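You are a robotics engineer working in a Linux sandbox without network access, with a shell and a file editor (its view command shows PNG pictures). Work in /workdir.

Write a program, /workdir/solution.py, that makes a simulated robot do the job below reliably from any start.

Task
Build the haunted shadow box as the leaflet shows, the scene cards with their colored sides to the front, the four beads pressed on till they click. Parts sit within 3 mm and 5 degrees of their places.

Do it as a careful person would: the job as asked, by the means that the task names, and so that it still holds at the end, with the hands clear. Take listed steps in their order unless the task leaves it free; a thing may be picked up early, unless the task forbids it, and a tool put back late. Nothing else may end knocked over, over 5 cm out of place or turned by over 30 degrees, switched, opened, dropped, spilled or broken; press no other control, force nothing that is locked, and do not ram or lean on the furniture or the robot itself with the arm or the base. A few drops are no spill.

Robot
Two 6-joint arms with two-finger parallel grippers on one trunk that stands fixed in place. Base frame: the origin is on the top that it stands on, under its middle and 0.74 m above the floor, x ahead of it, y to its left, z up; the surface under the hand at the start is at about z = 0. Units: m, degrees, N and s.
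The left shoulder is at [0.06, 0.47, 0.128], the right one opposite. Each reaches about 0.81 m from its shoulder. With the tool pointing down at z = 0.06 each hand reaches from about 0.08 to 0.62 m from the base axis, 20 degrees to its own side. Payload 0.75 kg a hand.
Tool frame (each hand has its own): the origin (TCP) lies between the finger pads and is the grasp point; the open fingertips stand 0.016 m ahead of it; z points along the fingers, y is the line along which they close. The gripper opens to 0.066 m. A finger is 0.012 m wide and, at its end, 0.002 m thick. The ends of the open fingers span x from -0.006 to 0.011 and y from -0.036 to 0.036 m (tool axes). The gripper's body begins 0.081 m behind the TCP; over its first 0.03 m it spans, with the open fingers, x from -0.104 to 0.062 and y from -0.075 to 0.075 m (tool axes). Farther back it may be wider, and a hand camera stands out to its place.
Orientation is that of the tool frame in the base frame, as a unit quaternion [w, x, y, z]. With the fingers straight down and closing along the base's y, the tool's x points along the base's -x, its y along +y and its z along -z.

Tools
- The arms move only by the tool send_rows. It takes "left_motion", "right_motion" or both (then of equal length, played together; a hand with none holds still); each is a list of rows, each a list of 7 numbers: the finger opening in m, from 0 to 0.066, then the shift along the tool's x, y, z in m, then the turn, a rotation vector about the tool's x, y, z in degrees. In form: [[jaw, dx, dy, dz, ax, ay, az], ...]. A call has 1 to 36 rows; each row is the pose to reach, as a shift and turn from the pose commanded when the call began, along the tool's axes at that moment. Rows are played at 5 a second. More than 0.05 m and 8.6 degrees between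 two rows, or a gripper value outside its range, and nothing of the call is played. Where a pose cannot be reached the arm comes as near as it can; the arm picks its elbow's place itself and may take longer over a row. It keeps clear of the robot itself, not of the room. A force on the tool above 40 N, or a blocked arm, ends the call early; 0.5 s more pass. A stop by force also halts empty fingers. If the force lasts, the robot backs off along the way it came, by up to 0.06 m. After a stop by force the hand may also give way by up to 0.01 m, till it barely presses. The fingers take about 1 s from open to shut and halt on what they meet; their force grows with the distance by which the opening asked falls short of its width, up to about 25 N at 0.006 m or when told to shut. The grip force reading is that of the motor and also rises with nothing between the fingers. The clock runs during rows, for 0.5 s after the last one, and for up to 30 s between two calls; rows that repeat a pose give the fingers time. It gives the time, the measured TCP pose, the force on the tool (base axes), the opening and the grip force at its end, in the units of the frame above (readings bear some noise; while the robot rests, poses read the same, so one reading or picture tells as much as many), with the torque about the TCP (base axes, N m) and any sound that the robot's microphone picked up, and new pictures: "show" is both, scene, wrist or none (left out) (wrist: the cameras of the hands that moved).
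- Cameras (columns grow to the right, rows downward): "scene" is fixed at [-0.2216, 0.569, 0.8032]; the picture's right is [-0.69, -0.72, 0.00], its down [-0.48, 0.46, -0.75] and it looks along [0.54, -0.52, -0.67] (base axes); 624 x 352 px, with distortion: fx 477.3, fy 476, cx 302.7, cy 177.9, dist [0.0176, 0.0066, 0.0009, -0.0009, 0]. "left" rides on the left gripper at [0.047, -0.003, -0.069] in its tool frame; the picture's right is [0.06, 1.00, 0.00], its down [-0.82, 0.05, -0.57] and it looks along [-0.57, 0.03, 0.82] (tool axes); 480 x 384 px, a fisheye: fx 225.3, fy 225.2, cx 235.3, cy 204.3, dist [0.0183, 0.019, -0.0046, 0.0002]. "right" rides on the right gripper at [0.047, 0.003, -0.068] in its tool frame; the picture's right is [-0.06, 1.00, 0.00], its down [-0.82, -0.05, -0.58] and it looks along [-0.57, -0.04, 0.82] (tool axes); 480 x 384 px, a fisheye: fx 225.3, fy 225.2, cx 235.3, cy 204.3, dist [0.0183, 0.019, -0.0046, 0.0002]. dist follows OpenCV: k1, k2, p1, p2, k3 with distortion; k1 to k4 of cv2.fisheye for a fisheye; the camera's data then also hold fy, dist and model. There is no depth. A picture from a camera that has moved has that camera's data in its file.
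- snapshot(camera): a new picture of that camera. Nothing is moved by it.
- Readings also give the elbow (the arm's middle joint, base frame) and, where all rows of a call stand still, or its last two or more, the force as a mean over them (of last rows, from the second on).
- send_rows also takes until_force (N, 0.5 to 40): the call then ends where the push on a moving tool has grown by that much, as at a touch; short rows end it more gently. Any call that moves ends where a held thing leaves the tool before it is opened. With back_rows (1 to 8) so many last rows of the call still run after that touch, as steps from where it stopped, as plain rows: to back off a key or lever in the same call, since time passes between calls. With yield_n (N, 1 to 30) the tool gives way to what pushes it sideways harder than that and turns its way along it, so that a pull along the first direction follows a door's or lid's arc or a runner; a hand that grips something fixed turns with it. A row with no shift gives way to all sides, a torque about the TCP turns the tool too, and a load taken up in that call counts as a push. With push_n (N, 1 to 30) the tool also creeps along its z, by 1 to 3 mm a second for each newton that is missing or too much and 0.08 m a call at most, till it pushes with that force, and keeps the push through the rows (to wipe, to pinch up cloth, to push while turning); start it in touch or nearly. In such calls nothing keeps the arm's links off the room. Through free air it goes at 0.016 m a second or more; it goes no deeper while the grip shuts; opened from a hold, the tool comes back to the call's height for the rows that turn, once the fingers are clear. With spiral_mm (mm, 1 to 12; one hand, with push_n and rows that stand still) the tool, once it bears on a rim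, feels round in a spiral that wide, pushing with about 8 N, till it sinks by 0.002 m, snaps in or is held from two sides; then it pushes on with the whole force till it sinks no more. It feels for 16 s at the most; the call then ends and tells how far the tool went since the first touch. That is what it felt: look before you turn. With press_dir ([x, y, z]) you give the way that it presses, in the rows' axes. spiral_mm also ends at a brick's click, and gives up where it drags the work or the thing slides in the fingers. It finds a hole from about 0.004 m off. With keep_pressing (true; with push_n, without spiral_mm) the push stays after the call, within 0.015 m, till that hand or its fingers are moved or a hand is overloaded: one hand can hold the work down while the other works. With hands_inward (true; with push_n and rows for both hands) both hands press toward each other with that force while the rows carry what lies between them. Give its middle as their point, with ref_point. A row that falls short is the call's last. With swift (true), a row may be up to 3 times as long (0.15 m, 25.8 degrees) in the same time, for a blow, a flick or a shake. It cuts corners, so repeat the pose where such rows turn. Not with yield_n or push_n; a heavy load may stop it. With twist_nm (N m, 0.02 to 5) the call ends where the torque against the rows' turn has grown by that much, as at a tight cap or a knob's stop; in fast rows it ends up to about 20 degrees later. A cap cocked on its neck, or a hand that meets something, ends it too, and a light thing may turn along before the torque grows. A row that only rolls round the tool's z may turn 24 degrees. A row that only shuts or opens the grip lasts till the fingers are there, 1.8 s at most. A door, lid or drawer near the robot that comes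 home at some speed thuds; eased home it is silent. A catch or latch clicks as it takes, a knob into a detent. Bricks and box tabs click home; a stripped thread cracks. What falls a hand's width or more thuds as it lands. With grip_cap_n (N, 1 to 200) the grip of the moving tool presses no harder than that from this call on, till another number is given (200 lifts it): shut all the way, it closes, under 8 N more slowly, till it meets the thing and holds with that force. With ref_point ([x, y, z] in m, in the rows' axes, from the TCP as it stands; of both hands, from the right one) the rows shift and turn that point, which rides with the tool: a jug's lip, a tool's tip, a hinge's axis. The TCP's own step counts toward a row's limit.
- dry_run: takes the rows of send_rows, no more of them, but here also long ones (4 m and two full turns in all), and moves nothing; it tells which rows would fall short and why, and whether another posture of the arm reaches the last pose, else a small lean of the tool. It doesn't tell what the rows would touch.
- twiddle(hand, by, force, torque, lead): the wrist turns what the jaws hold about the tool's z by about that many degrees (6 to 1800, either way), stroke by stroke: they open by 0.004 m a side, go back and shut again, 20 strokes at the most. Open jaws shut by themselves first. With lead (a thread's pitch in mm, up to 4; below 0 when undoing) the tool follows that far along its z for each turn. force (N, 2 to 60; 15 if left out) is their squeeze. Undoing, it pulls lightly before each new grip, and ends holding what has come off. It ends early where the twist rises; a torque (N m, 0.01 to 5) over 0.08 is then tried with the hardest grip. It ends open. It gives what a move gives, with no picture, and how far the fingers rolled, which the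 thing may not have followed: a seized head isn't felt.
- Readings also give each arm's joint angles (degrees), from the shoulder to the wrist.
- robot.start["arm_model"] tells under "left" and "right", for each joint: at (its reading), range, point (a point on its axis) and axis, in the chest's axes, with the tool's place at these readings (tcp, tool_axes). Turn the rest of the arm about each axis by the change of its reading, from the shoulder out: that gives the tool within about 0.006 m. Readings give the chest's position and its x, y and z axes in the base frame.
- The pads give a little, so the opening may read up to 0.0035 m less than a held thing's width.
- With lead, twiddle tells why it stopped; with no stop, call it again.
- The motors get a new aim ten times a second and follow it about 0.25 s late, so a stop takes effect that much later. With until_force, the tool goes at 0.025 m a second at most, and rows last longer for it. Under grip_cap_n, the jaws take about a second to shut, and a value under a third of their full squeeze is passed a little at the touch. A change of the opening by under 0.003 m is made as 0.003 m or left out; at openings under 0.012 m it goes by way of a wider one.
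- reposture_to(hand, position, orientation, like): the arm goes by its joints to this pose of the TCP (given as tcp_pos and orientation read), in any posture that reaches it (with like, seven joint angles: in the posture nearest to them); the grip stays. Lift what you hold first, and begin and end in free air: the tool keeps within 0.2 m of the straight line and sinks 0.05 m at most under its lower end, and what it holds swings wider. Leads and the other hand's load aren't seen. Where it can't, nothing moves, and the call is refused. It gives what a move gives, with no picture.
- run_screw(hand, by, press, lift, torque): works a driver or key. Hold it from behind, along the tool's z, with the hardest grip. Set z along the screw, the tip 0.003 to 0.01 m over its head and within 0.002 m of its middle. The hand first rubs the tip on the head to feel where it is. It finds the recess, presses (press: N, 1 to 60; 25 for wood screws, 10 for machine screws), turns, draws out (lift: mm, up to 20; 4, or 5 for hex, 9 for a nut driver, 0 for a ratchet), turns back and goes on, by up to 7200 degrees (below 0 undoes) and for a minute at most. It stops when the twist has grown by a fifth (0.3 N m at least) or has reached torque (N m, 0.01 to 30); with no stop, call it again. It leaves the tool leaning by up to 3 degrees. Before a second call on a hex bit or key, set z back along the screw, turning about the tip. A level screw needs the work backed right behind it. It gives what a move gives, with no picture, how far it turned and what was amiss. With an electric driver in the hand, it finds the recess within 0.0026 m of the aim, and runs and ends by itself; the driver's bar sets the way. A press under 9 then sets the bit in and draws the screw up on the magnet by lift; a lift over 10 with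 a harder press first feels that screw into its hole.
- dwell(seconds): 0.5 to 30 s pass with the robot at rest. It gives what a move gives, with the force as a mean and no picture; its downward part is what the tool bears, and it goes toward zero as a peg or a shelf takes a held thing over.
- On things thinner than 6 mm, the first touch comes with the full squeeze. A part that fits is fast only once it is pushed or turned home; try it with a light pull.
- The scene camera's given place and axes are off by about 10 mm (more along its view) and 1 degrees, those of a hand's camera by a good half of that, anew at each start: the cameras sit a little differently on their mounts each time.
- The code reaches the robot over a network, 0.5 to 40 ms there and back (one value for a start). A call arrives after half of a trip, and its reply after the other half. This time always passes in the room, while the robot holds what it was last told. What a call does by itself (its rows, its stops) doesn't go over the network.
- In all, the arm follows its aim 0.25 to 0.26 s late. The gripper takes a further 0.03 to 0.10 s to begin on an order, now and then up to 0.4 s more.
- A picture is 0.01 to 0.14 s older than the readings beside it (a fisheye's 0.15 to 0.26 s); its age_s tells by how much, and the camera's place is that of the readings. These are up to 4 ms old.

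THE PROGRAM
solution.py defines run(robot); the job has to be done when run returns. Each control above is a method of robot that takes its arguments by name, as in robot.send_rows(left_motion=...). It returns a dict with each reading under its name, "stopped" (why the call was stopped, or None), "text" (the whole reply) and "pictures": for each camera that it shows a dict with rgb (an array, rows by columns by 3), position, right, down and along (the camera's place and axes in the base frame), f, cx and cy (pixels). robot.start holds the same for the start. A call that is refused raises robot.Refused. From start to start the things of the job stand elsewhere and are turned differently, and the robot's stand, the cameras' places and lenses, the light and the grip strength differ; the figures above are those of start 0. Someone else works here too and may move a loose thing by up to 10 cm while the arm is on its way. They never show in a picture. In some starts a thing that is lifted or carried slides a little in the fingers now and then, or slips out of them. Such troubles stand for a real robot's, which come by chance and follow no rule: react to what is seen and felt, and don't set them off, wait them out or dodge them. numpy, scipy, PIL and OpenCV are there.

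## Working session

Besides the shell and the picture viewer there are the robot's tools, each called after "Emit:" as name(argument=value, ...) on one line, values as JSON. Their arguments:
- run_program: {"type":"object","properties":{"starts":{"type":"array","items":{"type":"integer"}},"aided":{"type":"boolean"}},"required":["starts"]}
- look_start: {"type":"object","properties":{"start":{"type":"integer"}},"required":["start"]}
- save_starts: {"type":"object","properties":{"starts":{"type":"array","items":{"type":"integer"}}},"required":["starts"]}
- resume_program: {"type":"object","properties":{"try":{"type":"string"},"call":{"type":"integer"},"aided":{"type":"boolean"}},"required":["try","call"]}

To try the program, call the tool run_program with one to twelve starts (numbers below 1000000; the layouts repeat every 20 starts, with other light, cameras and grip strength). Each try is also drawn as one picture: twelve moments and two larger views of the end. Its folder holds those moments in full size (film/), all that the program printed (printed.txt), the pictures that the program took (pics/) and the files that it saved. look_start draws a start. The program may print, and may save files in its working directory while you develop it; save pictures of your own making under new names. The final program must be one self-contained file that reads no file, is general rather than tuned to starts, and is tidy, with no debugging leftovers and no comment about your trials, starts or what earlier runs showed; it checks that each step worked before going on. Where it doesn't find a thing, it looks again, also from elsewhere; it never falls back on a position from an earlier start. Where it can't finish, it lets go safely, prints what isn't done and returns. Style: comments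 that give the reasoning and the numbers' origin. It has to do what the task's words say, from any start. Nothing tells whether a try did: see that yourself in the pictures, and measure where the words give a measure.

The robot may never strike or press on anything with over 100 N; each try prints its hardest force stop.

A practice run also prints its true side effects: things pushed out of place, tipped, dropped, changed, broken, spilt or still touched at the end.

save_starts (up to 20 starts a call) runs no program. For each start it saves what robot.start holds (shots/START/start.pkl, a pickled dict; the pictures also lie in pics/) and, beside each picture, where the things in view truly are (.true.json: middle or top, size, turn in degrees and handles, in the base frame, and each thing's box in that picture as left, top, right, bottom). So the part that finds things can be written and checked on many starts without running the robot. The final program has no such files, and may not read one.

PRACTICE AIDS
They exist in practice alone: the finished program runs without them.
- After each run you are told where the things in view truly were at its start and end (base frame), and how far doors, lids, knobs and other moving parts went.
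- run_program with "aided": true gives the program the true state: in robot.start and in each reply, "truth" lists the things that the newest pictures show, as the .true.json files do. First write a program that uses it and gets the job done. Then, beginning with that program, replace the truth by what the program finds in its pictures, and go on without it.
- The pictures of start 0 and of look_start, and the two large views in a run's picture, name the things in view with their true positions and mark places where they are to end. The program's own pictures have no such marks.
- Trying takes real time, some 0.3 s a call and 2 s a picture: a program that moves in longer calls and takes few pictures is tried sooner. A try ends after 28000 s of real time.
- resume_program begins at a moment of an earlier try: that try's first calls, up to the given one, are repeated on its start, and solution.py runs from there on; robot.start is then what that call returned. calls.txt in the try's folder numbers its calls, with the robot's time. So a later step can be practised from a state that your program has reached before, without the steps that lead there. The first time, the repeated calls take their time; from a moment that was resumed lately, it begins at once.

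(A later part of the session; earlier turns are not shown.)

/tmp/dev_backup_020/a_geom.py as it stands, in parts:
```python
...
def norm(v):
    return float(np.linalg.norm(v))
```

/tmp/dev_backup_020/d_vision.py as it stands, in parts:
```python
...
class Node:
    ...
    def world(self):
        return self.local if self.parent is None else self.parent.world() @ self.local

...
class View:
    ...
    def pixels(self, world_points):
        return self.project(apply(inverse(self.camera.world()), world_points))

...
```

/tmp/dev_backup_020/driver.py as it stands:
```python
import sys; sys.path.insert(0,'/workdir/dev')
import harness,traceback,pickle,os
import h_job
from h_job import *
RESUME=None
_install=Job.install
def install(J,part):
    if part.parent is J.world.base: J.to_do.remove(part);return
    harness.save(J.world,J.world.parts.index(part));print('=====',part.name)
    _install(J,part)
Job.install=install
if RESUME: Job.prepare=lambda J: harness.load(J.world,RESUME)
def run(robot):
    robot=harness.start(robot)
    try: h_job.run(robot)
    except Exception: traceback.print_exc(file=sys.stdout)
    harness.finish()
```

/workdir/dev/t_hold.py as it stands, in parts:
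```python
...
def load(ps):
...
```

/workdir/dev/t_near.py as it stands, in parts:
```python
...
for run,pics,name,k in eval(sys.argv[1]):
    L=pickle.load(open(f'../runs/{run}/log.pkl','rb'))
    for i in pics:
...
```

```bash
cd /workdir && cat dev/g_plan.py && cat dev/t_hold.py && cat dev/use.sh && cat dev/t_zoom.py | head -30
```

```text
from f_world import *

SAFE_GAP = 16  # a moving arm strays up to about 10 mm from its path
SAFE_HEIGHT = 165  # over the pins, wherever the base may have been moved to
CHANGE_COST = 7  # a change of hands is as unwelcome as a squeeze through 2 mm of room


def ease(t):
    t = np.clip(t, 0, 1)
    return t * t * (3 - 2 * t)


def back(tool, distance):
    return tool @ pose(-distance * Z)


def quick_joints(arm, tool, margin=3):
    """Joint readings good enough for planning, or None if the pose is out of reach."""
    if not within_limits(joints(arm.shoulder, tool), -12):
        return None
    q = arm.solve(tool, 2)
    return q if within_limits(q, margin) else None


class Planner:
    """Chooses grips, viewpoints and routes that the arms can reach and that keep clear of everything."""

    def __init__(self, world):
        self.world, self.known = world, {}

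    def obstacles(self, *without):
        loose = [n for n in self.world.things if n not in without and all(n is not a.held for a in self.world.arms)]
        return Hulls.join([self.world.room] + [n.shape.hulls.moved(n.world()) for n in loose])

    def strain(self, arm, tools, hand, obstacles):
        """What it costs to take these tool poses in turn: infinite if one is out of reach or touches something."""
        qs = []
        for tool in tools:
            qs.append(quick_joints(arm, tool))
            if qs[-1] is None or abs(qs[-1][5] - qs[0][5]) > 90:
                return np.inf
        gap = min(arm.body(q, hand).gap(obstacles) for q in qs)
        if gap < 1.5:
            return np.inf
        room = np.minimum(np.array(qs) - JOINT_LOW, JOINT_HIGH - np.array(qs)).min(0)
        return (5 / gap) ** 2 + (6 / room.min()) ** 2 + (12 / room[2]) ** 2

    def way_out(self, part):
        """The poses through which a part leaves its place."""
        rise = 22 if isinstance(part, (Wall, Card, Figure)) else 15
        return [part.world(), pose(rise * Z) @ part.world()]

    def pick_strain(self, arm, part, grip):
        if grip.sink and abs(part.world()[2, 0]) < 0.85:
            return np.inf
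        tool = part.world() @ grip.tool
        tools = [back(tool, 60), back(tool, 25)] + [p @ grip.tool for p in self.way_out(part)]
        return self.strain(arm, tools, arm.hand_hulls(grip.jaw), self.obstacles(part))

    def way_in(self, part, angle, gate):
        """The poses through which a part comes to its seat: a gate in free air, just over the rim, and home."""
        seat = self.world.base.world() @ part.seat
        return [seat @ pose(lift, turn(angle * Z)) for lift in ((part.depth + 5) * Z + gate, (part.depth + 5) * Z, part.drop * Z)]

    def seating(self, arm, part, tool, jaw):
        """The best turn and gate for seating a part held with the tool at that pose in its frame, and the cost."""
        obstacles, hand, best = self.obstacles(part), arm.hand_hulls(jaw), (np.inf, None, None)
        for angle in part.turns:
            for gate in part.gates:
                way = self.way_in(part, angle, gate)
                cost = self.strain(arm, [p @ tool for p in way] + [back(way[-1] @ tool, 40)], hand, obstacles)
                if cost < best[0]:
                    gap = part.shape.hulls.moved(way[0]).gap(obstacles)
                    best = min(best, (cost + (5 / max(gap, 0.1)) ** 2, angle, gate), key=lambda b: b[0])
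        return best

    def round_seating(self, arm, part, grip):
        """The cost of seating with a grip. Grips that differ only by a turn of a round part are seated alike."""
        key = (arm, *np.round(grip.tool[2], 3)) if len(part.turns) > 1 else (arm, grip)
            self.known[key] = self.seating(arm, part, grip.tool, grip.jaw)[0] if grip.tool[2, 2] < 0 else np.inf

    def seatable(self, arm, part):
        """The grips with which an arm can seat a part, the best first."""
        if arm not in self.known:
            costs = [(grip.cost + self.round_seating(arm, part, grip), grip) for grip in part.grips]
            self.known[arm] = sorted((c for c in costs if c[0] < np.inf), key=lambda c: c[0])
        return self.known[arm]

    def meeting(self, giver, part, tool, jaw, grip):
        """The cost and the pose of a part, held with the tool at that pose in its frame, at which the other
        hand can take it with the grip. The hands come from their own sides; free is a turn about y."""
        taker, obstacles, hand = giver.other, self.obstacles(part), giver.other.hand_hulls(grip.jaw)
        apart = unit((tool[:3, 3] - HAND * tool[:3, 2] - grip.tool[:3, 3] + HAND * grip.tool[:3, 2]) * giver.side)
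        across = unit(np.cross(apart, 0.2 * tool[:3, 0] - tool[:3, 2] - grip.tool[:3, 2]))
        upright = np.array([across, apart, np.cross(across, apart)])
        middle, best = (tool[:3, 3] + grip.tool[:3, 3]) / 2, (np.inf, None)
        for place in ((200, -60, 290), (200, 0, 290), (200, 60, 290), (270, -60, 290), (270, 0, 290), (270, 60, 290)):
            for lean in (0, 25, 50):
                for sway, swing in ((0, 0), (-20, 0), (20, 0), (0, -25), (0, 25)):
                    rotation = turn(swing * Z) @ turn(-lean * Y) @ turn(sway * X) @ upright
                    at = pose(place - rotation @ middle, rotation)
                    if quick_joints(taker, at @ grip.tool) is None:
                        continue
                    strain = self.strain(giver, [at @ tool, back(at @ tool, 40)], giver.hand_hulls(jaw, part, tool), obstacles)
                    if strain < best[0]:
                        held = Hulls.join([obstacles, giver.body(giver.solve(at @ tool, 2), giver.hand_hulls(jaw))])
                        strain += self.strain(taker, [back(at @ grip.tool, 70), at @ grip.tool], hand, held)
                        best = min(best, (strain, at), key=lambda b: b[0])
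        return best

    def handover(self, giver, part, tool, jaw, count):
        """The first of count changes of hands after which a part can be seated: the cost of all, the part's
        pose and the other hand's grip."""
        taker = giver.other
        giving = Hulls.join([giver.hand_hulls(jaw).moved(back(tool, d)) for d in (0, 40)])
        wanted = self.seatable(taker, part) if count == 1 else [(g.cost, g) for g in part.spare_grips if not g.sink]
        for cost, grip in sorted(wanted, key=lambda w: w[0]):
            if min(taker.hand_hulls(grip.jaw).moved(back(grip.tool, d)).gap(giving) for d in (0, 25, 60)) < 6:
                continue
            if count > 1:
                if (taker, grip, count) not in self.known:
                    self.known[taker, grip, count] = self.handover(taker, part, grip.tool, grip.jaw, count - 1)[0]
                cost += self.known[taker, grip, count]
            if cost < np.inf:
                strain, at = self.meeting(giver, part, tool, jaw, grip)
                if at is not None:
                    return cost + strain, at, grip
        return np.inf, None, None

    def first_grip(self, part):
        """The cost, the arm and the grip with which a part is best taken, and how often it then changes hands.
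        If no grip leads to its seat, any will do: it can be set down the handier way up."""
        self.known = {}
        picks = sorted(((grip.cost + self.pick_strain(arm, part, grip), arm, grip)
                        for arm in self.world.arms for grip in part.grips + part.spare_grips), key=lambda p: p[0])
        best = (np.inf, *picks[0][1:], 0) if picks[0][0] < np.inf else (np.inf, None, None, 0)
        for count in (0, 1, 2):
            for cost, arm, grip in picks:
                cost += CHANGE_COST * count
                if cost >= best[0] - 2 * count:
                    break
                cost += self.handover(arm, part, grip.tool, grip.jaw, count)[0] if count else self.round_seating(arm, part, grip)
                best = min(best, (cost, arm, grip, count), key=lambda b: b[0])
        return best

    def next_hand(self, arm):
        """What it costs to seat the held part, and None if that is best done as it is held; else its pose
        and the other hand's grip for a change."""
        self.known, part, tool = {}, arm.held, arm.grasp()
        best = (self.seating(arm, part, tool, arm.grip.jaw)[0] if tool[2, 2] < 0 else np.inf, None)
        for count in (1, 2):
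            if best[0] > (CHANGE_COST + 2) * count:
                cost, at, grip = self.handover(arm, part, tool, arm.grip.jaw, count)
                best = min(best, (cost + CHANGE_COST * count, (at, grip)), key=lambda b: b[0])
        return best

    def pusher(self, part, usual):
        """The arm, its pose in the part's frame and the point of its shut fingertips (in the tool's frame) with
        which a part is best pushed down: as upright as can be."""
        obstacles, hand, best = self.obstacles(part), usual.hand_hulls(0), (np.inf,)
        for arm in self.world.arms:
            for heading in range(0, 360, 15):
                for lean in (0, 8, 16, 24, 32, 40, -8, -16, -24, -32, -40):
                    rotation = turn(heading * Z) @ turn(-lean * Y) @ DOWN
                    point = np.array([PAD[0] - 4 * np.sign(np.round(rotation[2, 0], 3)), 0, FINGER[0, 2]])
                    tool = pose(part.crown - rotation @ point, rotation)
                    cost = (lean / 15) ** 2 + (arm is not usual)
                    if cost < best[0]:
                        cost += self.strain(arm, [pose(h * Z) @ part.world() @ tool for h in (-3, 25)], hand, obstacles)
                        cost += np.abs(joints(arm.shoulder, part.world() @ tool) - arm.q).max() / 200
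                        best = min(best, (cost, arm, tool, point), key=lambda b: b[0])
        if best[0] == np.inf:
            raise Setback(f"no fingertip gets at the {part.name}")
        return best[1:]

    def resting_place(self, arm):
        """The tool's pose that brings a held part down to a free patch of the table, the handiest way up
        that can be reached."""
        part, grasp, best = arm.held, arm.grasp(), (np.inf, None)
        obstacles, hand = self.obstacles(), arm.hand_hulls(arm.grip.jaw)
        for rest in [*part.rests, *part.tilts()]:
            for heading in range(0, 360, 45):
                for spin in part.turns if rest.any() else [0]:
                    rotation = turn(heading * Z) @ turn(rest) @ turn(spin * Z)
                    for x, y in ((130, 120), (130, 200), (130, 280), (200, 400), (280, 500), (360, 500)):
                        at = pose((x, arm.side * y, 2 - (part.corners @ rotation[2]).min()), rotation)
                        tools = [at @ grasp, pose(40 * Z) @ at @ grasp, back(at @ grasp, 45)]
                        strain = self.strain(arm, tools, hand, obstacles) if tools[0][2, 2] < -0.3 else np.inf
                        if strain < best[0] and part.shape.hulls.moved(pose(15 * Z) @ at).gap(obstacles) > 12:
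                            best = (strain, at @ grasp)
            if best[1] is not None:
                return best[1]
        raise Setback(f"there is no free place for the {part.name}")

    def route(self, arm, goal, partner=True):
        """Joint readings, a row each, along an arc to the goal, or None. The arcs differ in how far they lift
        the hand; if none will do, they are bent at random."""
        hand, start, obstacles = arm.load(), arm.q, self.obstacles()
        if partner:
            obstacles = Hulls.join([obstacles, arm.other.body(arm.other.q, arm.other.load())])
        ends = [arm.body(q, hand) for q in (start, goal)]
        ends = [(body.corners[:-2].mean((0, 1)), body.gap(obstacles), body.corners[..., 2].min()) for body in ends]
        t, random, best = np.linspace(0, 1, 61)[:, None], np.random.default_rng(0), (-np.inf, None)
        for trial, lift in enumerate([0, 5, 10, 16, 23, 31, 40] + list(random.uniform(5, 35, 50))):
            delay, bump = min(lift / 70, 0.25), ease(t / 0.4) * ease((1 - t) / 0.4)
            path = start + (goal - start) * ease((t - delay) / (1 - 2 * delay))
            # The shoulder lifts until the upper arm stands upright, then the elbow; the wrist keeps the hand's slant.
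            wanted = bump[:, 0] * lift
            by_shoulder = np.minimum(wanted, 6 * np.logaddexp(0, (path[:, 1] + 4) / 6))
            by_elbow = 1.2 * (wanted - by_shoulder)
            path[:, 1] -= by_shoulder
            path[:, 2] -= by_elbow
            path[:, 4] += (by_shoulder + by_elbow) * np.cos(np.radians(path[:, 3]))
            if trial > 6:
                path += bump * random.normal(size=6) * [12, 8, 15, 15, 15, 25]
            path = np.clip(path, np.minimum(JOINT_LOW + 2, np.minimum(start, goal)), np.maximum(JOINT_HIGH - 2, np.maximum(start, goal)))
            path, spare = self.rows(arm, path), np.inf
            for q in np.vstack([path, (np.vstack([start, path[:-1]]) + path) / 2])[random.permutation(2 * len(path))]:
                body = arm.body(q, hand)
                middle, lowest = body.corners[:-2].mean((0, 1)), body.corners[..., 2].min()
                aside = [norm((middle - end[0])[:2]) for end in ends]
                gap = min([SAFE_GAP] + [end[1] - 2.5 + 0.2 * max(d - 15, 0) for end, d in zip(ends, aside)])
                height = min([SAFE_HEIGHT] + [end[2] - 25 + 0.8 * d for end, d in zip(ends, aside)])
                spare = min(spare, body.gap(obstacles) - gap, max(lowest - height, -2))
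                if spare <= best[0]:
                    break
            best = max(best, (spare, path), key=lambda b: b[0])
            if best[0] >= 0 or trial >= 6 and best[0] >= -2:
                break
        return best[1] if best[0] > -5 else None

    @staticmethod
    def rows(arm, path):
        """Space a path into rows of at most 32 mm and 6.5 degrees that start and end gently."""
        tools = np.array([links(arm.shoulder, q)[0] for q in path])
        shifts = np.linalg.norm(np.diff(tools[:, :3, 3], axis=0), axis=1)
        turns = np.degrees(Rotation.from_matrix(tools[:-1, :3, :3].transpose(0, 2, 1) @ tools[1:, :3, :3]).magnitude())
        length = np.r_[0, np.cumsum(np.max([shifts / 32, turns / 6.5, np.abs(np.diff(path, axis=0)).max(1) / 9], 0) + 1e-6)]
        speed = np.r_[0.25, 0.6, np.ones(int(np.ceil(max(length[-1] - 1.7, 0)))), 0.6, 0.25]
        return np.array([np.interp(np.cumsum(speed) / speed.sum() * length[-1], length, column) for column in path.T]).T

    def vantage(self, arm, points, keep_clear=(), ranges=(130, 170, 220, 280), elevations=(15, 30, 45, 60), taken=()):
        """Joint readings from which an arm's camera sees most of the points, from near by and from another
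        side than the eyes already taken; None if there are none."""
        middle, hand = points.mean(0), arm.hand_hulls(OPEN) if not arm.held else arm.load()
        obstacles = Hulls.join([self.obstacles(), *keep_clear])
        scene = [n for n in self.world.scene if arm.tool not in n.chain()]
        choices = []
        for heading in range(0, 360, 20):
            for elevation in elevations:
                way = turn(heading * Z) @ turn(-elevation * Y) @ X
                fresh = min([1] + [0.3 + norm(np.cross(way, unit(eye - middle))) for eye in taken])
                choices += [(fresh * 200 / (100 + distance), middle + distance * way) for distance in ranges]
        best = (0, None)
        for worth, eye in sorted(choices, key=lambda c: -c[0]):
            if worth <= best[0]:
                break
            seen = None
            for roll in (0, 40, -40, 80, -80, 180):
                # The fingers fill the picture's lower half, so the points go 20 degrees above its middle.
                sight = unit(middle - eye)
                right = unit(np.cross(Z, sight))
                axes = np.array([right, np.cross(sight, right), sight]).T @ turn(roll * Z) @ turn(-20 * X)
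                q = quick_joints(arm, pose(eye, axes) @ inverse(arm.camera.local), 6)
                if q is None:
                    continue
                seen = 1 - hidden(points, eye, scene).mean() if seen is None else seen
                value = worth * seen ** 2 - 0.0006 * np.abs(q - arm.q).max()
                if value > best[0] and arm.body(q, hand).gap(obstacles) > SAFE_GAP + 4:
                    best = (value, q)
        return best[1]
"""replay check_hold: false alarms and synthetic slides. t_hold.py 'glob' 'names' [slide]"""
import pickle,glob,sys,re
from h_job import *
from t_plan import world
np.set_printoptions(precision=1,suppress=True,linewidth=200)
w=world(0);rng=np.random.default_rng(0);SL=len(sys.argv)>3
def load(ps):
    nodes=w.boards+w.parts
    for n,(_,P) in zip(nodes,ps[0]['poses']): n.parent=None;n.local=P.copy();n.lost=False
    rest=[P for _,P in ps[0]['poses'][len(nodes):]]
    for a,k in zip(w.arms,(0,3)):
        a.tool.local=rest[k];a.held=None
        for f,P in zip(a.fingers,rest[k+1:k+3]): f.local=inverse(rest[k])@P
    vs=[]
    for p in ps:
        a=w.arms[p['hand']=='right'];a.camera.local=p['mount'];v=a.mask_fingers(a.view(p));v.arm=a;vs.append(v)
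    return vs
if __name__=='__main__':
  res={}
  for d in sorted(glob.glob('../runs/'+sys.argv[1])):
    L=pickle.load(open(d+'/log.pkl','rb'));T=open(d+'/dbg.txt').read()
    for k,sec in re.findall(r'checkpoint (\d+) call \d+\n(.*?)(?=checkpoint|\Z)',T,re.S):
        part=w.parts[int(k)]
        if not any(n in part.name for n in sys.argv[2].split(',')): continue
        last=None
        for pics,slid in re.findall(r'fit pics (\[[\d, ]*\])[^\n]*\n(?:      [^\n]*\n)*slid \[([^\]]*)\]',sec):
            ps=[L[i] for i in eval(pics)];vs=load(ps);arm=vs[-1].arm;slid=np.array(slid.split(),float)
            arm.pinch.local=pose(PAD);part.hang(arm.pinch);arm.held=part
            arm.pinch.local=true=pose(PAD)@inverse(twist(slid)) if norm(slid)>4 else pose(PAD)
            if norm(slid)>4 and SL: continue
            sw=np.array([0,.3,0,3,1,1])*(isinstance(part,Figure) and part.name!='bat')
            s=np.zeros(6)
            if SL:
                a=rng.uniform(0,6.3);s[[0,2]]=rng.uniform(3,8)*np.array([np.cos(a),np.sin(a)]);s[4]=rng.normal()*8
                arm.pinch.local=true@inverse(twist(s))
            doubt=variances(IN_HAND/2+sw/2);wider=[variances(x+2*sw) for x in SLIDES]
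            moved=w.refind(vs,part,arm.pinch,doubt,wider)
            f=Fit(vs,[part],[arm.pinch],doubt+(wider[0]/16 if moved else 0),w.scene).run()
            e=twist_of(inverse(true)@arm.pinch.local)
            tip=norm((apply(arm.pinch.local@part.local,part.tip)-apply(true@part.local,part.tip)))
            res.setdefault(part.name.split()[-1],[]).append((moved,f.support()[0],tip>1.5))
            if (tip>1.5 if SL else moved or norm(slid)>4): print(d[8:],part.name,pics,'moved' if moved else 'stay','err',e,'was',slid if not SL else s,np.round(f.support(),2)*[100,1])
  for n,r in res.items(): print(n,len(r),np.round(np.mean(r,0)*100),'min share',round(min(x[1] for x in r),2))
# use.sh ONLY DROPS [RESUME]
sed "s|^ONLY=None|ONLY=$1|; s|^DROPS={}|DROPS=$2|; s|^RESUME=None|RESUME=${3:-None}|" /workdir/dev/driver.py > /workdir/solution.py
import sys,pickle,numpy as np,cv2
L=pickle.load(open(sys.argv[1]+'/log.pkl','rb'));items=eval(sys.argv[2]);cols=int(sys.argv[3])
ims=[]
for i,x,y,r in items:
    im=np.ascontiguousarray(L[i]['rgb'][::-1,::-1]);s=300/r
    im=cv2.warpAffine(im,np.array([[s,0,300-s*x],[0,s,300-s*y]]),(600,600),flags=cv2.INTER_CUBIC);im=np.clip((im/255.)**.8*290,0,255).astype(np.uint8);cv2.putText(im,f"{i} {L[i]['hand']}",(5,20),0,.6,(255,255,0),2);ims.append(im)
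while len(ims)%cols: ims.append(ims[0]*0)
cv2.imwrite('/workdir/v/a.png',np.vstack([np.hstack(ims[i:i+cols]) for i in range(0,len(ims),cols)])[:,:,::-1])
```

```bash
cd /workdir && cat dev/c_parts.py && for s in 0 1 2 3; do echo "== $s"; grep -n "^dbg\|^STEP find\|^DROP" runs/022_start$s/dbg.txt | cut -c1-260 | grep -A7 "DROP \(ghost\|cat\)" | head -18; done
```

```text
from b_shape import *

# The kit's dimensions, measured in pictures. In each frame x runs to the back, y to the left and z up;
# a part's origin lies in the middle of the face that it rests on.
BOARD, DECK = 19, 22  # heights of the rack and the tray, and of the base's top
POST_TOP, PIN_TOP = 133, 146
POSTS = [(x, y) for x in (60, -60) for y in (80, -80)]
TENON = 14  # the length of tenons and tabs, and the depth of slots and sockets
CARD_HEIGHT, WALL_HEIGHT = 108, 110
CARD_COLOURS = ("blue", "purple", "black", "green", "white")  # the leaflet's order, back to front

# Each figure's colour, and the left half of its outline (y, z) from the foot to the crown.
FIGURES = {
    "bat": ("purple", [(14, 0), (15, 8), (22, 12), (27, 10), (28.8, 17.5), (25, 27), (14, 23), (6, 19), (4, 29), (2, 24)]),
    "ghost": ("white", [(16, 0), (13, 19), (17, 21), (19.7, 25), (17.5, 28.7), (12, 25), (10.5, 33.5), (7.5, 38), (3, 40.2)]),
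    "pumpkin": ("orange", [(12.5, 0), (16.5, 4), (19, 9), (19.7, 14), (19, 19), (16.5, 24), (13, 27.5), (8, 29), (2.7, 28),
                           (2.7, 35)]),
    "cat": ("black", [(15, 0), (15, 5), (12, 5.5), (12.5, 10), (12, 16), (8.5, 24), (9.6, 30), (8.7, 43), (4, 36.7)]),
}


def base_shape():
    shape = Shape(box((-105, -100, 0), (105, 100, DECK)), *(box((x - 5, y - 5, 0), (x + 5, y + 5, POST_TOP)) for x, y in POSTS),
                  *(box((x - 3, y - 3, POST_TOP), (x + 3, y + 3, PIN_TOP)) for x, y in POSTS))
    shape.block((-105, -100, 0), (105, 100, DECK), "brown", 8, foot=False)
    for side in (-1, 1):
        shape.slot((0, 80 * side, DECK), 30.35, 7.2, "brown")
        shape.ring(np.array((79, 32 * side, DECK)), 19, "brown", 24, other=(-1, 0), dark=1)
    for y in (-52, 0, 52):
        shape.slot((-85, y, DECK), 2.2, 12.35, "brown")
    for x, y in POSTS:
        shape.rod(np.array((x, y, DECK)), POST_TOP - DECK, 5, "wood", 14)
        shape.rod(np.array((x, y, POST_TOP + 1)), 8, 3, "wood", 3)
        shape.column((x, y, DECK), 5, POST_TOP - DECK)
        shape.solid((x - 2.3, y - 2.3, POST_TOP), (x + 2.3, y + 2.3, PIN_TOP - 1))
    shape.mark([-95, -60, -30, 0, 30, 55, 95], [-92, -60, -30, 0, 30, 60, 92], [DECK], Z, "brown")
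    return shape.done()


def board_shape(half_x, half_y):
    shape = Shape(box((-half_x, -half_y, 0), (half_x, half_y, BOARD)))
    shape.block((-half_x, -half_y, 0), (half_x, half_y, BOARD), "wood", 10, foot=False)
    shape.mark(np.linspace(-1, 1, 5) * (half_x - 8), np.linspace(-1, 1, 5) * (half_y - 8), [BOARD], Z, "wood")
    return shape.done()


def candle_shape():
    shape = Shape(box((-17, -17, 0), (17, 17, 25)), box((-4, -4, 25), (4, 4, 44)))
    shape.rod(np.zeros(3), 25, 18, "white", 6)
    shape.ring(25 * Z, 18, "white", 20)
    shape.ring(np.zeros(3), 18, "white", 20, face=(0, -1))
    shape.rod(30 * Z, 6, 4, "flame", 2)
    shape.column((0, 0, 0), 18, 25)
    shape.solid((-2.5, -2.5, 25), (2.5, 2.5, 43))
    shape.mark([-10, 10], [-10, 10], [25], Z, "white")
    shape.mark([0], [0], [43.5], Z, "flame")
    return shape.done()


def wall_shape():
    """The grooves face -y. They are 3.6 wide and 6 deep, and flare to 7.6 at the top. The tenon's end tapers."""
    top = WALL_HEIGHT
    shape = Shape(box((-50, -7, 0), (50, 7, top)), box((-30, -7, -TENON), (30, 7, 0)))
    shape.edge((-50, 7, top), (50, 7, top), Z, Y, "orange")
    for k in (-1, 1):
        shape.edge((50 * k, -7, top), (50 * k, 7, top), Z, k * X, "orange", 4)
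        shape.edge((50 * k, -7, 0), (50 * k, 7, 0), -Z, k * X, "orange", 4)
        shape.edge((-29.4, 6.4 * k, -TENON), (29.4, 6.4 * k, -TENON), -Z, k * Y, "wood", 3)
        shape.edge((29.4 * k, -6.4, -TENON), (29.4 * k, 6.4, -TENON), -Z, k * X, "wood", 3)
        for j in (-1, 1):
            shape.edge((50 * k, 7 * j, 0), (50 * k, 7 * j, top), k * X, j * Y, "orange", 6, width=14)
            shape.edge((50 * k, 7 * j, 0), (0, 7 * j, 0), -Z, j * Y, "orange")
            shape.edge((30 * k, 7 * j, 0), (30 * k, 7 * j, 2 - TENON), k * X, j * Y, "wood", 3, width=14)
    for x in range(-40, 41, 20):
        for k in (-1, 1):
            shape.edge((x + 1.8 * k, -7, 5), (x + 1.8 * k, -7, top - 12), -Y, -k * X, "orange", 14, dark=1)
            shape.edge((x + 3.8 * k, -7, top), (x + 3.8 * k, -1, top), Z, -k * X, "orange", 4, dark=1)
            shape.edge((x + 3.8 * k, -7, top), (x + 10 * k, -7, top), Z, -Y, "orange", 4)
        shape.edge((x - 3.8, -1, top), (x + 3.8, -1, top), Z, -Y, "orange", 4, dark=1)
    shape.solid((-50, -7, 0), (50, 7, top))
    shape.solid((-29.4, -6.4, -TENON), (29.4, 6.4, 0))
    for k in (-1, 1):
        shape.mark([-30, -10, 10, 30], [7 * k], [20, 55, 90], k * Y, "orange")
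    shape.mark([-40, -20, 0, 20, 40], [3], [top], Z, "orange")
    return shape.done()


def card_shape(colour):
    """The coloured side faces -x. All but the blue card are frames, 12 wide at the sides and 16 at the top."""
    top = CARD_HEIGHT
    shape = Shape(box((-1.5, -78, 0), (1.5, 78, top)))
    shape.block((-1.5, -78, 0), (1.5, 78, top), colour, 6, solid=colour == "blue")
    if colour != "blue":
        shape.plate([(66, 50), (66, 92), (-66, 92), (-66, 50)], 1.5, colour, 7, hole=True, closed=False)
        for low, high in (((-78, 0), (-66, top)), ((66, 0), (78, top)), ((-78, 92), (78, top)), ((-78, 0), (78, 20))):
            shape.solid((-1.5, *low), (1.5, *high))
    shape.mark([-1.5], np.arange(-70, 71, 14), [top - 8], -X, colour)
    shape.mark([-1.5], [-72, 72], [30, 50, 70], -X, colour)
    shape.mark([0], np.arange(-70, 71, 14), [top], Z, colour)
    return shape.done()


def roof_shape():
    shape = Shape(box((-70, -92, 0), (70, 92, 4)), box((-10, -30, 4), (10, 30, 26)))
    shape.block((-70, -92, 0), (70, 92, 4), "slate", 8, foot=False)
    shape.block((-10, -30, 4), (10, 30, 26), "brown", 4)
    shape.slot((0, 0, 26), 2.2, 12.35, "brown")
    for x, y in POSTS:
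        shape.ring(np.array([x, y, 4]), 3.9, "slate", 8, other=(-1, 0))
    shape.mark([-55, -30, 30, 55], [-70, -45, 0, 45, 70], [4], Z, "slate")
    shape.mark([-6, 6], [-22, 0, 22], [26], Z, "brown")
    return shape.done()


def bead_shape():
    """A cap with a rounded shoulder, which shows only as an outline, and a flat dome."""
    shape = Shape(box((-7.5, -7.5, 0), (7.5, 7.5, 18)))
    shape.rod(np.zeros(3), 14, 7.9, "orange", 5)
    shape.ring(np.zeros(3), 7.9, "orange", 16, face=(0, -1))
    shape.ring(14.5 * Z, 7.8, "orange", 16, face=(1, 0.5), width=0)
    shape.ring(17.2 * Z, 6.4, "orange", 16, face=(0.15, 1), other=(1, 0.5))
    shape.column((0, 0, 0), 7.6, 15)
    shape.mark([-3, 3], [-3, 3], [17.5], Z, "orange")
    for way in (X, Y, -X, -Y):
        shape.mark([7.9 * way[0]], [7.9 * way[1]], [4, 11], way, "orange")
    return shape.done()


def figure_shape(name):
    paint, half = FIGURES[name]
    half = [(12, -TENON), (12, 0)] + half
    (wide, waist), high = max(half), max(z for _, z in half)
    crown = max(y for y, z in half if z > high - 9)
    shape = Shape(box((-2, -12, -TENON), (2, 12, 0)), box((-2, -wide, 0), (2, wide, waist + 4)),
                  box((-2, -wide, waist + 4), (2, wide, high), (-2, -crown), (2, crown)))
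    shape.plate(half + [(-y, z) for y, z in half[::-1]], 2, paint)
    shape.solid((-2, -11.5, -TENON), (2, 11.5, 19))
    shape.solid((-2, -7, 19), (2, 7, half[-1][1] - 2))
    for k in (-1, 1):
        shape.mark([2 * k], [-8, 0, 8], [3, 13], k * X, paint)
    return shape.done()


# A finger, with y measured outward from where its tip touches. The corners of its hull:
FINGER = np.array([(8.3, 0, 16.7), (-1.6, 0, 16.7), (8.3, 2, 16.7), (-1.6, 2, 16.7), (-27.7, 7.2, -55), (21.5, 31.1, -50),
                   (-27.7, 33, -55), (28, 9, -55), (28, 34, -57), (19, 4.5, -35)])


def finger_shape(side):
    """The edges of a finger that its hand's camera sees against the background."""
    mirror = np.array([1, side, 1])
    shape = Shape(mirror * box((-31, 1.5, -55), (26, 33, 16.7), (-2, 0), (8.5, 2)), mirror * box((-33, 1.5, -82), (28, 33, -55)))
    shape.edge((8.25, 0, 16.69), (-1.55, 0, 16.69), -side * Y, Z, "black", 2.2)
    shape.edge((-1.55, 0, 16.69), mirror * (-23.73, 6.13, -44.25), -side * Y, 0.3 * Z - X, "black", 4.2)
    shape.edge(mirror * (8.25, 1.94, 16.69), mirror * (17.53, 22.38, -30), X + 0.3 * Z, side * Y - 0.3 * X, "black", 3.3)
    shape.mark([3], [2 * side], [10, 0, -10], X - side * Y, "black")
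    for z in range(16, -55, -12):
        depth = 22 - z
        corners = mirror * np.array([(-1.6 - 0.36 * depth, 0.08 * depth, z - 12), (8.3 + 0.2 * depth, 2 + 0.44 * depth, z)])
        shape.solid(corners.min(0), corners.max(0))
    return shape.done()


def palm_shape():
    """The rail of the fingers, the camera on +x, the bracket on -x and the wrist."""
    shape = Shape(box((-24, -76, -110), (22, 76, -80)), box((22, -10, -98), (62, 10, -74)), box((-70, -28, -120), (-22, 28, -81)),
                  box((-112, -24, -146), (-55, 24, -95)), box((-55, -22, -140), (22, 22, -110)), box((-36, -36, -232), (36, 36, -140)))
    for corners in shape.hulls.corners:
        shape.solid(corners.min(0), corners.max(0))
    return shape.done()


def room_hulls():
    """The table, the robot's mast, which leans back from its foot, and the wall 650 to the right."""
    return Hulls([box((-500, -1000, -500), (1500, 1000, 0)), box((-52, -52, 0), (52, 52, 100)),
                  box((-35, -32, 100), (32, 32, 560), (-180, -32), (-105, 32)), box((-500, -1000, 0), (1500, -644, 1500))])


def leaflet_hulls(foot):
    """The leaflet leans back by 25 degrees and is 400 wide and 270 high; this allows for its turn and shift."""
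    return Hulls(box((foot, -290, 0), (foot + 300, 270, 285), (foot + 115, -290), (foot + 300, 270)))
== 0
234:DROP ghost row 10 of 19
238:STEP find ghost [140] pic 40  
244:dbg [(np.float64(0.5), array([ 390., -159.,   23.])), (np.float64(0.46), array([ 358., -184.,   39.])), (np.float64(0.43), array([ 361., -163.,   23.])), (np.float64(0.43), array([ 360., -269.,   49.]))]
251:dbg 0.4640625 [0.4  0.41 0.43 0.19 0.22 0.35 0.19 0.36 0.41 0.32 0.36 0.4  0.36 0.36 0.46 0.35 0.31 0.35 0.4  0.38 0.34] [ 380.97 -158.92    9.18] [0.46 0.72 0.52]
258:dbg 0.4984615384615385 [0.12 0.18 0.14 0.17 0.29 0.49 0.11 0.35 0.32 0.34 0.35 0.45 0.46 0.5  0.49 0.37 0.39 0.41 0.25 0.39 0.28] [ 366.64 -182.24   28.1 ] [0.09 0.99 0.09]
261:dbg [(np.float64(0.56), array([ 375., -161.,   22.])), (np.float64(0.41), array([ 349., -161.,   19.])), (np.float64(0.4), array([ 270., -166.,   19.])), (np.float64(0.38), array([ 360., -269.,   50.]))]
266:dbg 0.4404255319148937 [0.36 0.04 0.05 0.21 0.2  0.39 0.   0.44 0.41 0.23 0.29 0.39 0.3  0.29 0.33 0.36 0.23 0.32 0.37 0.38 0.35] [ 357.1  -170.99   10.18] [ 0.66  0.75 -0.06]
272:dbg 0.4166666666666667 [0.26 0.27 0.3  0.2  0.29 0.32 0.   0.21 0.33 0.35 0.24 0.35 0.34 0.34 0.32 0.3  0.42 0.33 0.37 0.27 0.26] [ 281.06 -165.2    11.37] [-0.41 -0.85 -0.32]
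--
845:DROP cat row 5 of 13
849:STEP find cat [565] pic 226  
854:dbg [(np.float64(0.76), array([ 270., -238.,   48.])), (np.float64(0.7), array([ 358., -155.,   10.])), (np.float64(0.56), array([ 382., -153.,   12.])), (np.float64(0.49), array([ 328., -193.,   31.]))]
860:dbg 0.7678571428571429 [0.71 0.71 0.77 0.72 0.52 0.56 0.   0.71 0.69 0.69 0.69 0.35 0.41 0.31 0.54 0.54 0.32 0.51 0.5  0.36 0.36] [ 270.72 -238.57   47.56] [-0.  0.  1.]
== 1
158:DROP ghost row 18 of 20
162:STEP find ghost [96] pic 31  
170:dbg [(np.float64(0.71), array([ 273., -131.,   18.])), (np.float64(0.54), array([ 305., -135.,   15.])), (np.float64(0.41), array([287.,  76.,  49.])), (np.float64(0.41), array([329.,  71.,  40.]))]
177:dbg 0.49 [0.24 0.18 0.2  0.21 0.15 0.17 0.   0.38 0.31 0.26 0.49 0.28 0.45 0.39 0.4  0.42 0.32 0.43 0.19 0.44 0.39] [ 271.3  -126.55    8.76] [-0.49 -0.55  0.67]
182:dbg 0.45463917525773195 [0.25 0.27 0.16 0.21 0.04 0.08 0.   0.2  0.39 0.41 0.39 0.42 0.4  0.45 0.37 0.38 0.39 0.28 0.31 0.3  0.26] [ 302.36 -129.3     6.28] [-0.52  0.74 -0.43]
186:dbg [(np.float64(0.61), array([ 279., -132.,   16.])), (np.float64(0.47), array([ 248., -128.,   16.])), (np.float64(0.46), array([200., 135.,  12.])), (np.float64(0.43), array([ 297., -125.,   43.]))]
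195:dbg 0.4864864864864865 [0.18 0.15 0.24 0.18 0.17 0.11 0.   0.18 0.3  0.19 0.42 0.28 0.28 0.36 0.41 0.29 0.31 0.32 0.49 0.43 0.28] [206.75 143.3    4.45] [ 0.59 -0.8   0.09]
202:dbg 0.30258620689655175 [0.27 0.28 0.25 0.27 0.22 0.24 0.16 0.04 0.04 0.04 0.06 0.03 0.22 0.2  0.02 0.27 0.03 0.05 0.04 0.3  0.02] [ 303.37 -138.16   34.88] [0.43 0.69 0.59]
--
433:DROP cat row 8 of 12
437:STEP find cat [270] pic 109  
443:dbg [(np.float64(0.64), array([ 356., -143.,   15.])), (np.float64(0.5), array([ 288., -129.,   10.])), (np.float64(0.5), array([ 242., -148.,   26.])), (np.float64(0.42), array([ 381., -140.,   14.]))]
449:dbg 0.5313253012048194 [0.44 0.27 0.34 0.31 0.36 0.4  0.   0.38 0.37 0.32 0.44 0.45 0.32 0.47 0.42 0.49 0.42 0.47 0.43 0.53 0.52] [ 352.2  -134.32    2.84] [-0.62 -0.78  0.1 ]
452:STEP find cat [281] pic 113  
458:dbg [(np.float64(0.63), array([ 238., -138.,   17.])), (np.float64(0.54), array([ 284., -133.,    5.])), (np.float64(0.41), array([ 357., -274.,   49.])), (np.float64(0.41), array([ 360., -137.,   11.]))]
463:dbg 0.7295454545454545 [0.33 0.3  0.39 0.38 0.43 0.27 0.   0.72 0.72 0.38 0.49 0.57 0.73 0.38 0.38 0.73 0.36 0.4  0.34 0.36 0.48] [ 242.4  -140.14   22.59] [-0.02  0.86 -0.51]
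== 2
271:DROP cat row 11 of 18
275:STEP find cat [170] pic 58  
281:dbg [(np.float64(0.7), array([ 234., -130.,    8.])), (np.float64(0.67), array([ 291., -132.,   11.])), (np.float64(0.59), array([180., -88.,   7.])), (np.float64(0.57), array([ 262., -131.,    9.]))]
287:dbg 0.56 [0.2  0.25 0.25 0.2  0.12 0.17 0.06 0.5  0.48 0.4  0.5  0.56 0.23 0.34 0.31 0.29 0.49 0.46 0.5  0.47 0.32] [ 242.86 -134.02    4.94] [-0.43  0.75 -0.5 ]
290:STEP find cat [181] pic 62  
295:dbg [(np.float64(0.66), array([ 275., -138.,    8.])), (np.float64(0.58), array([ 209., -138.,    8.])), (np.float64(0.54), array([ 335., -139.,    8.])), (np.float64(0.52), array([ 305., -139.,    7.]))]
301:dbg 0.6 [0.32 0.3  0.31 0.21 0.3  0.25 0.03 0.5  0.6  0.37 0.35 0.47 0.52 0.41 0.49 0.39 0.33 0.41 0.36 0.38 0.48] [ 275.99 -137.95    6.82] [ 0.71 -0.7   0.04]
304:STEP find cat [189] pic 66  
== 3
181:DROP ghost row 15 of 22
185:STEP find ghost [108] pic 35  
193:dbg [(np.float64(0.54), array([174.,  19.,  21.])), (np.float64(0.4), array([ 191., -199.,   20.])), (np.float64(0.39), array([ 30., -63.,  28.])), (np.float64(0.38), array([220.,  75.,  30.]))]
204:dbg 0.425 [0.2  0.25 0.19 0.26 0.22 0.21 0.02 0.1  0.25 0.37 0.33 0.28 0.42 0.24 0.25 0.29 0.31 0.42 0.38 0.24 0.34] [174.4   25.86   7.02] [0.07 0.85 0.52]
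211:dbg 0.33934426229508197 [0.15 0.1  0.06 0.1  0.19 0.08 0.03 0.21 0.3  0.14 0.28 0.12 0.32 0.02 0.24 0.24 0.34 0.26 0.14 0.27 0.29] [ 189.98 -207.31   12.79] [ 0.43 -0.64 -0.63]
214:dbg [(np.float64(0.44), array([187., -73.,  11.])), (np.float64(0.44), array([ 267., -152.,   20.])), (np.float64(0.44), array([179., -25.,  12.])), (np.float64(0.41), array([182., -49.,  12.]))]
220:dbg 0.6795918367346938 [0.22 0.26 0.3  0.28 0.09 0.21 0.03 0.68 0.56 0.63 0.44 0.38 0.54 0.51 0.66 0.42 0.54 0.44 0.5  0.41 0.44] [184.16 -62.81   5.24] [-0.42  0.69 -0.59]
223:STEP find ghost [131] pic 44  
```

```bash
cd /workdir/dev && cat t_sheet.py && cat driver.py | head -120
```

```text
import sys,pickle,lib,numpy as np,cv2
L=pickle.load(open(sys.argv[1]+'/log.pkl','rb'));idx=eval(sys.argv[2]);cols=int(sys.argv[3]);sc=float(sys.argv[4]) if len(sys.argv)>4 else 1
ims=[]
for i in idx:
    im=np.ascontiguousarray(L[i]['rgb'][::-1,::-1]);im=cv2.resize(im,None,fx=sc,fy=sc,interpolation=cv2.INTER_CUBIC);cv2.putText(im,f"{i} {L[i]['hand']}",(5,20),0,.6,(255,255,0),2);ims.append(im)
while len(ims)%cols: ims.append(ims[0]*0)
cv2.imwrite('/workdir/v/a.png',np.vstack([np.hstack(ims[i:i+cols]) for i in range(0,len(ims),cols)])[:,:,::-1]);print(len(L))
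import sys; sys.path.insert(0,'/workdir/dev')
import harness,traceback,pickle,os
import h_job
from h_job import *
h=harness.h
RESUME=None
ONLY=None   # part indices
DROPS={}    # part index: count
_install=Job.install
def install(J,part):
    w=J.world;k=w.parts.index(part)
    if not h.world: h.world=w;h.drops={w.parts[i]:n for i,n in DROPS.items()}
    if part.parent is w.base and not part.lost or ONLY and k not in ONLY: J.to_do.remove(part);return
    harness.save(w,k);print('=====',part.name)
    try: _install(J,part)
    except Setback as e:
        if not DROPS: raise
        print('FAILED',e);J.recover();J.persist('letting go',J.let_go);part.lost=True
Job.install=install
_go=Job.go_along
def go(arm,path):
    h.travelling=True
    try: _go(arm,path)
    finally: h.travelling=False
Job.go_along=staticmethod(go)
def traced(name):
    f=getattr(Job,name)
    def g(J,*a):
        t=[(x['name'],np.round(np.array(x['centre'])*1000),np.round(np.array(x['size'])*1000),x['yaw']) for x in h.truth or [] if getattr(a[0],'name','?').split()[0] in x['name']] if name=='pick' else ''
        print('STEP',name,getattr(a[0],'name',''),f'[{h.n}] pic {len(h.log)}',t if name=='pick' and a[0].was_lost else '',apply(a[0].world(),a[0].middle).round() if name=='pick' and a[0].was_lost else '')
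        if name=='find': a[0].was_lost=True
        return f(J,*a)
    setattr(Job,name,g)
Part.was_lost=False
for n in ('find','pick','hand_over','examine','set_down','shove'):
    if hasattr(Job,n): traced(n)
if RESUME: Job.prepare=lambda J: harness.load(J.world,RESUME)
if ONLY or DROPS: Job.inspect=lambda J: None
def run(robot):
    h.rng=np.random.default_rng(int(robot.start['pictures']['left']['rgb'].sum()))
    robot=harness.start(robot)
    try: h_job.run(robot)
    except Exception: traceback.print_exc(file=sys.stdout)
    harness.finish()
```

```bash
cd /workdir/dev && OMP_NUM_THREADS=1 python3 t_sheet.py ../runs/022_start0 "[40,41,42,43,46,47]" 3 1.2
```

```text
253
```

View /workdir/v/a.png

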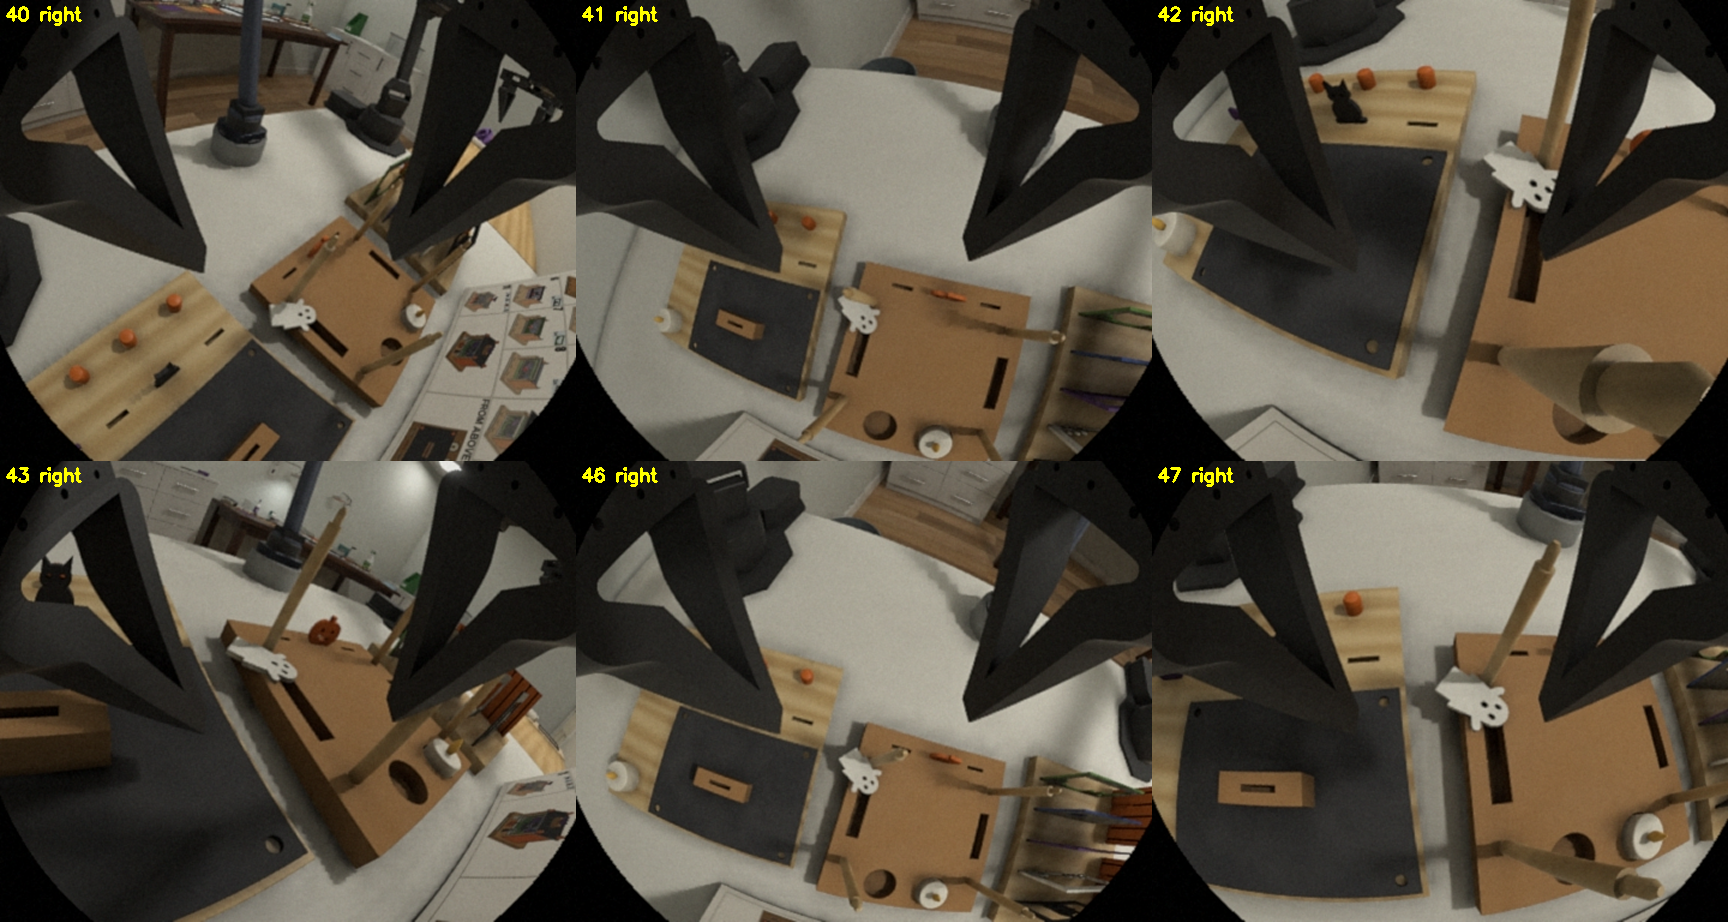

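```bash
cd /workdir/dev && cat > t_at.py <<'EOF'
"""crops round a world point: t_at.py run 'pics' 'x,y,z' half_mm cols px"""
import sys,pickle
from t_hold import *
def crops(run,pics,P,half,px):
    L=pickle.load(open(f'../runs/{run}/log.pkl','rb'));out=[]
    for i in pics:
        v=load([L[i]])[0];c=v.pixels(np.array([P],float))[0];d=norm(v.camera.world()[:3,3]-P);r=half*v.focal[0]/d;s=px/2/r
        if not(10<c[0]<470 and 10<c[1]<374) or v.open[int(c[1]),int(c[0])]<1: continue
        im=cv2.warpAffine(L[i]['rgb'],np.array([[-s,0,px/2+s*c[0]],[0,-s,px/2+s*c[1]]]),(px,px),flags=cv2.INTER_CUBIC)
        im=np.clip((im/255.)**.8*280,0,255).astype(np.uint8);cv2.putText(im,f"{run[-6:]} {i} d{d:.0f}",(5,15),0,.5,(255,255,0),1);out.append((d,im))
    return out
if __name__=='__main__':
    ims=[]
    for run,pics,P,n in eval(sys.argv[1]):
        c=crops(run,pics,np.array(P,float),float(sys.argv[2]),int(sys.argv[4]));c=sorted(c,key=lambda x:x[0]);ims+=[c[int(k)][1] for k in np.linspace(0,len(c)-1,n)]
    cols=int(sys.argv[3])
    while len(ims)%cols: ims.append(ims[0]*0)
    cv2.imwrite('/workdir/v/a.png',np.vstack([np.hstack(ims[i:i+cols]) for i in range(0,len(ims),cols)])[:,:,::-1])
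EOF
OMP_NUM_THREADS=1 python3 t_at.py "[('022_start1',range(31,52),(201,-3,2),4),('022_start2',range(58,80),(180,-187,11),4),('022_start3',range(35,60),(188,-129,15),4)]" 55 4 330
```

```text
(no output)
```

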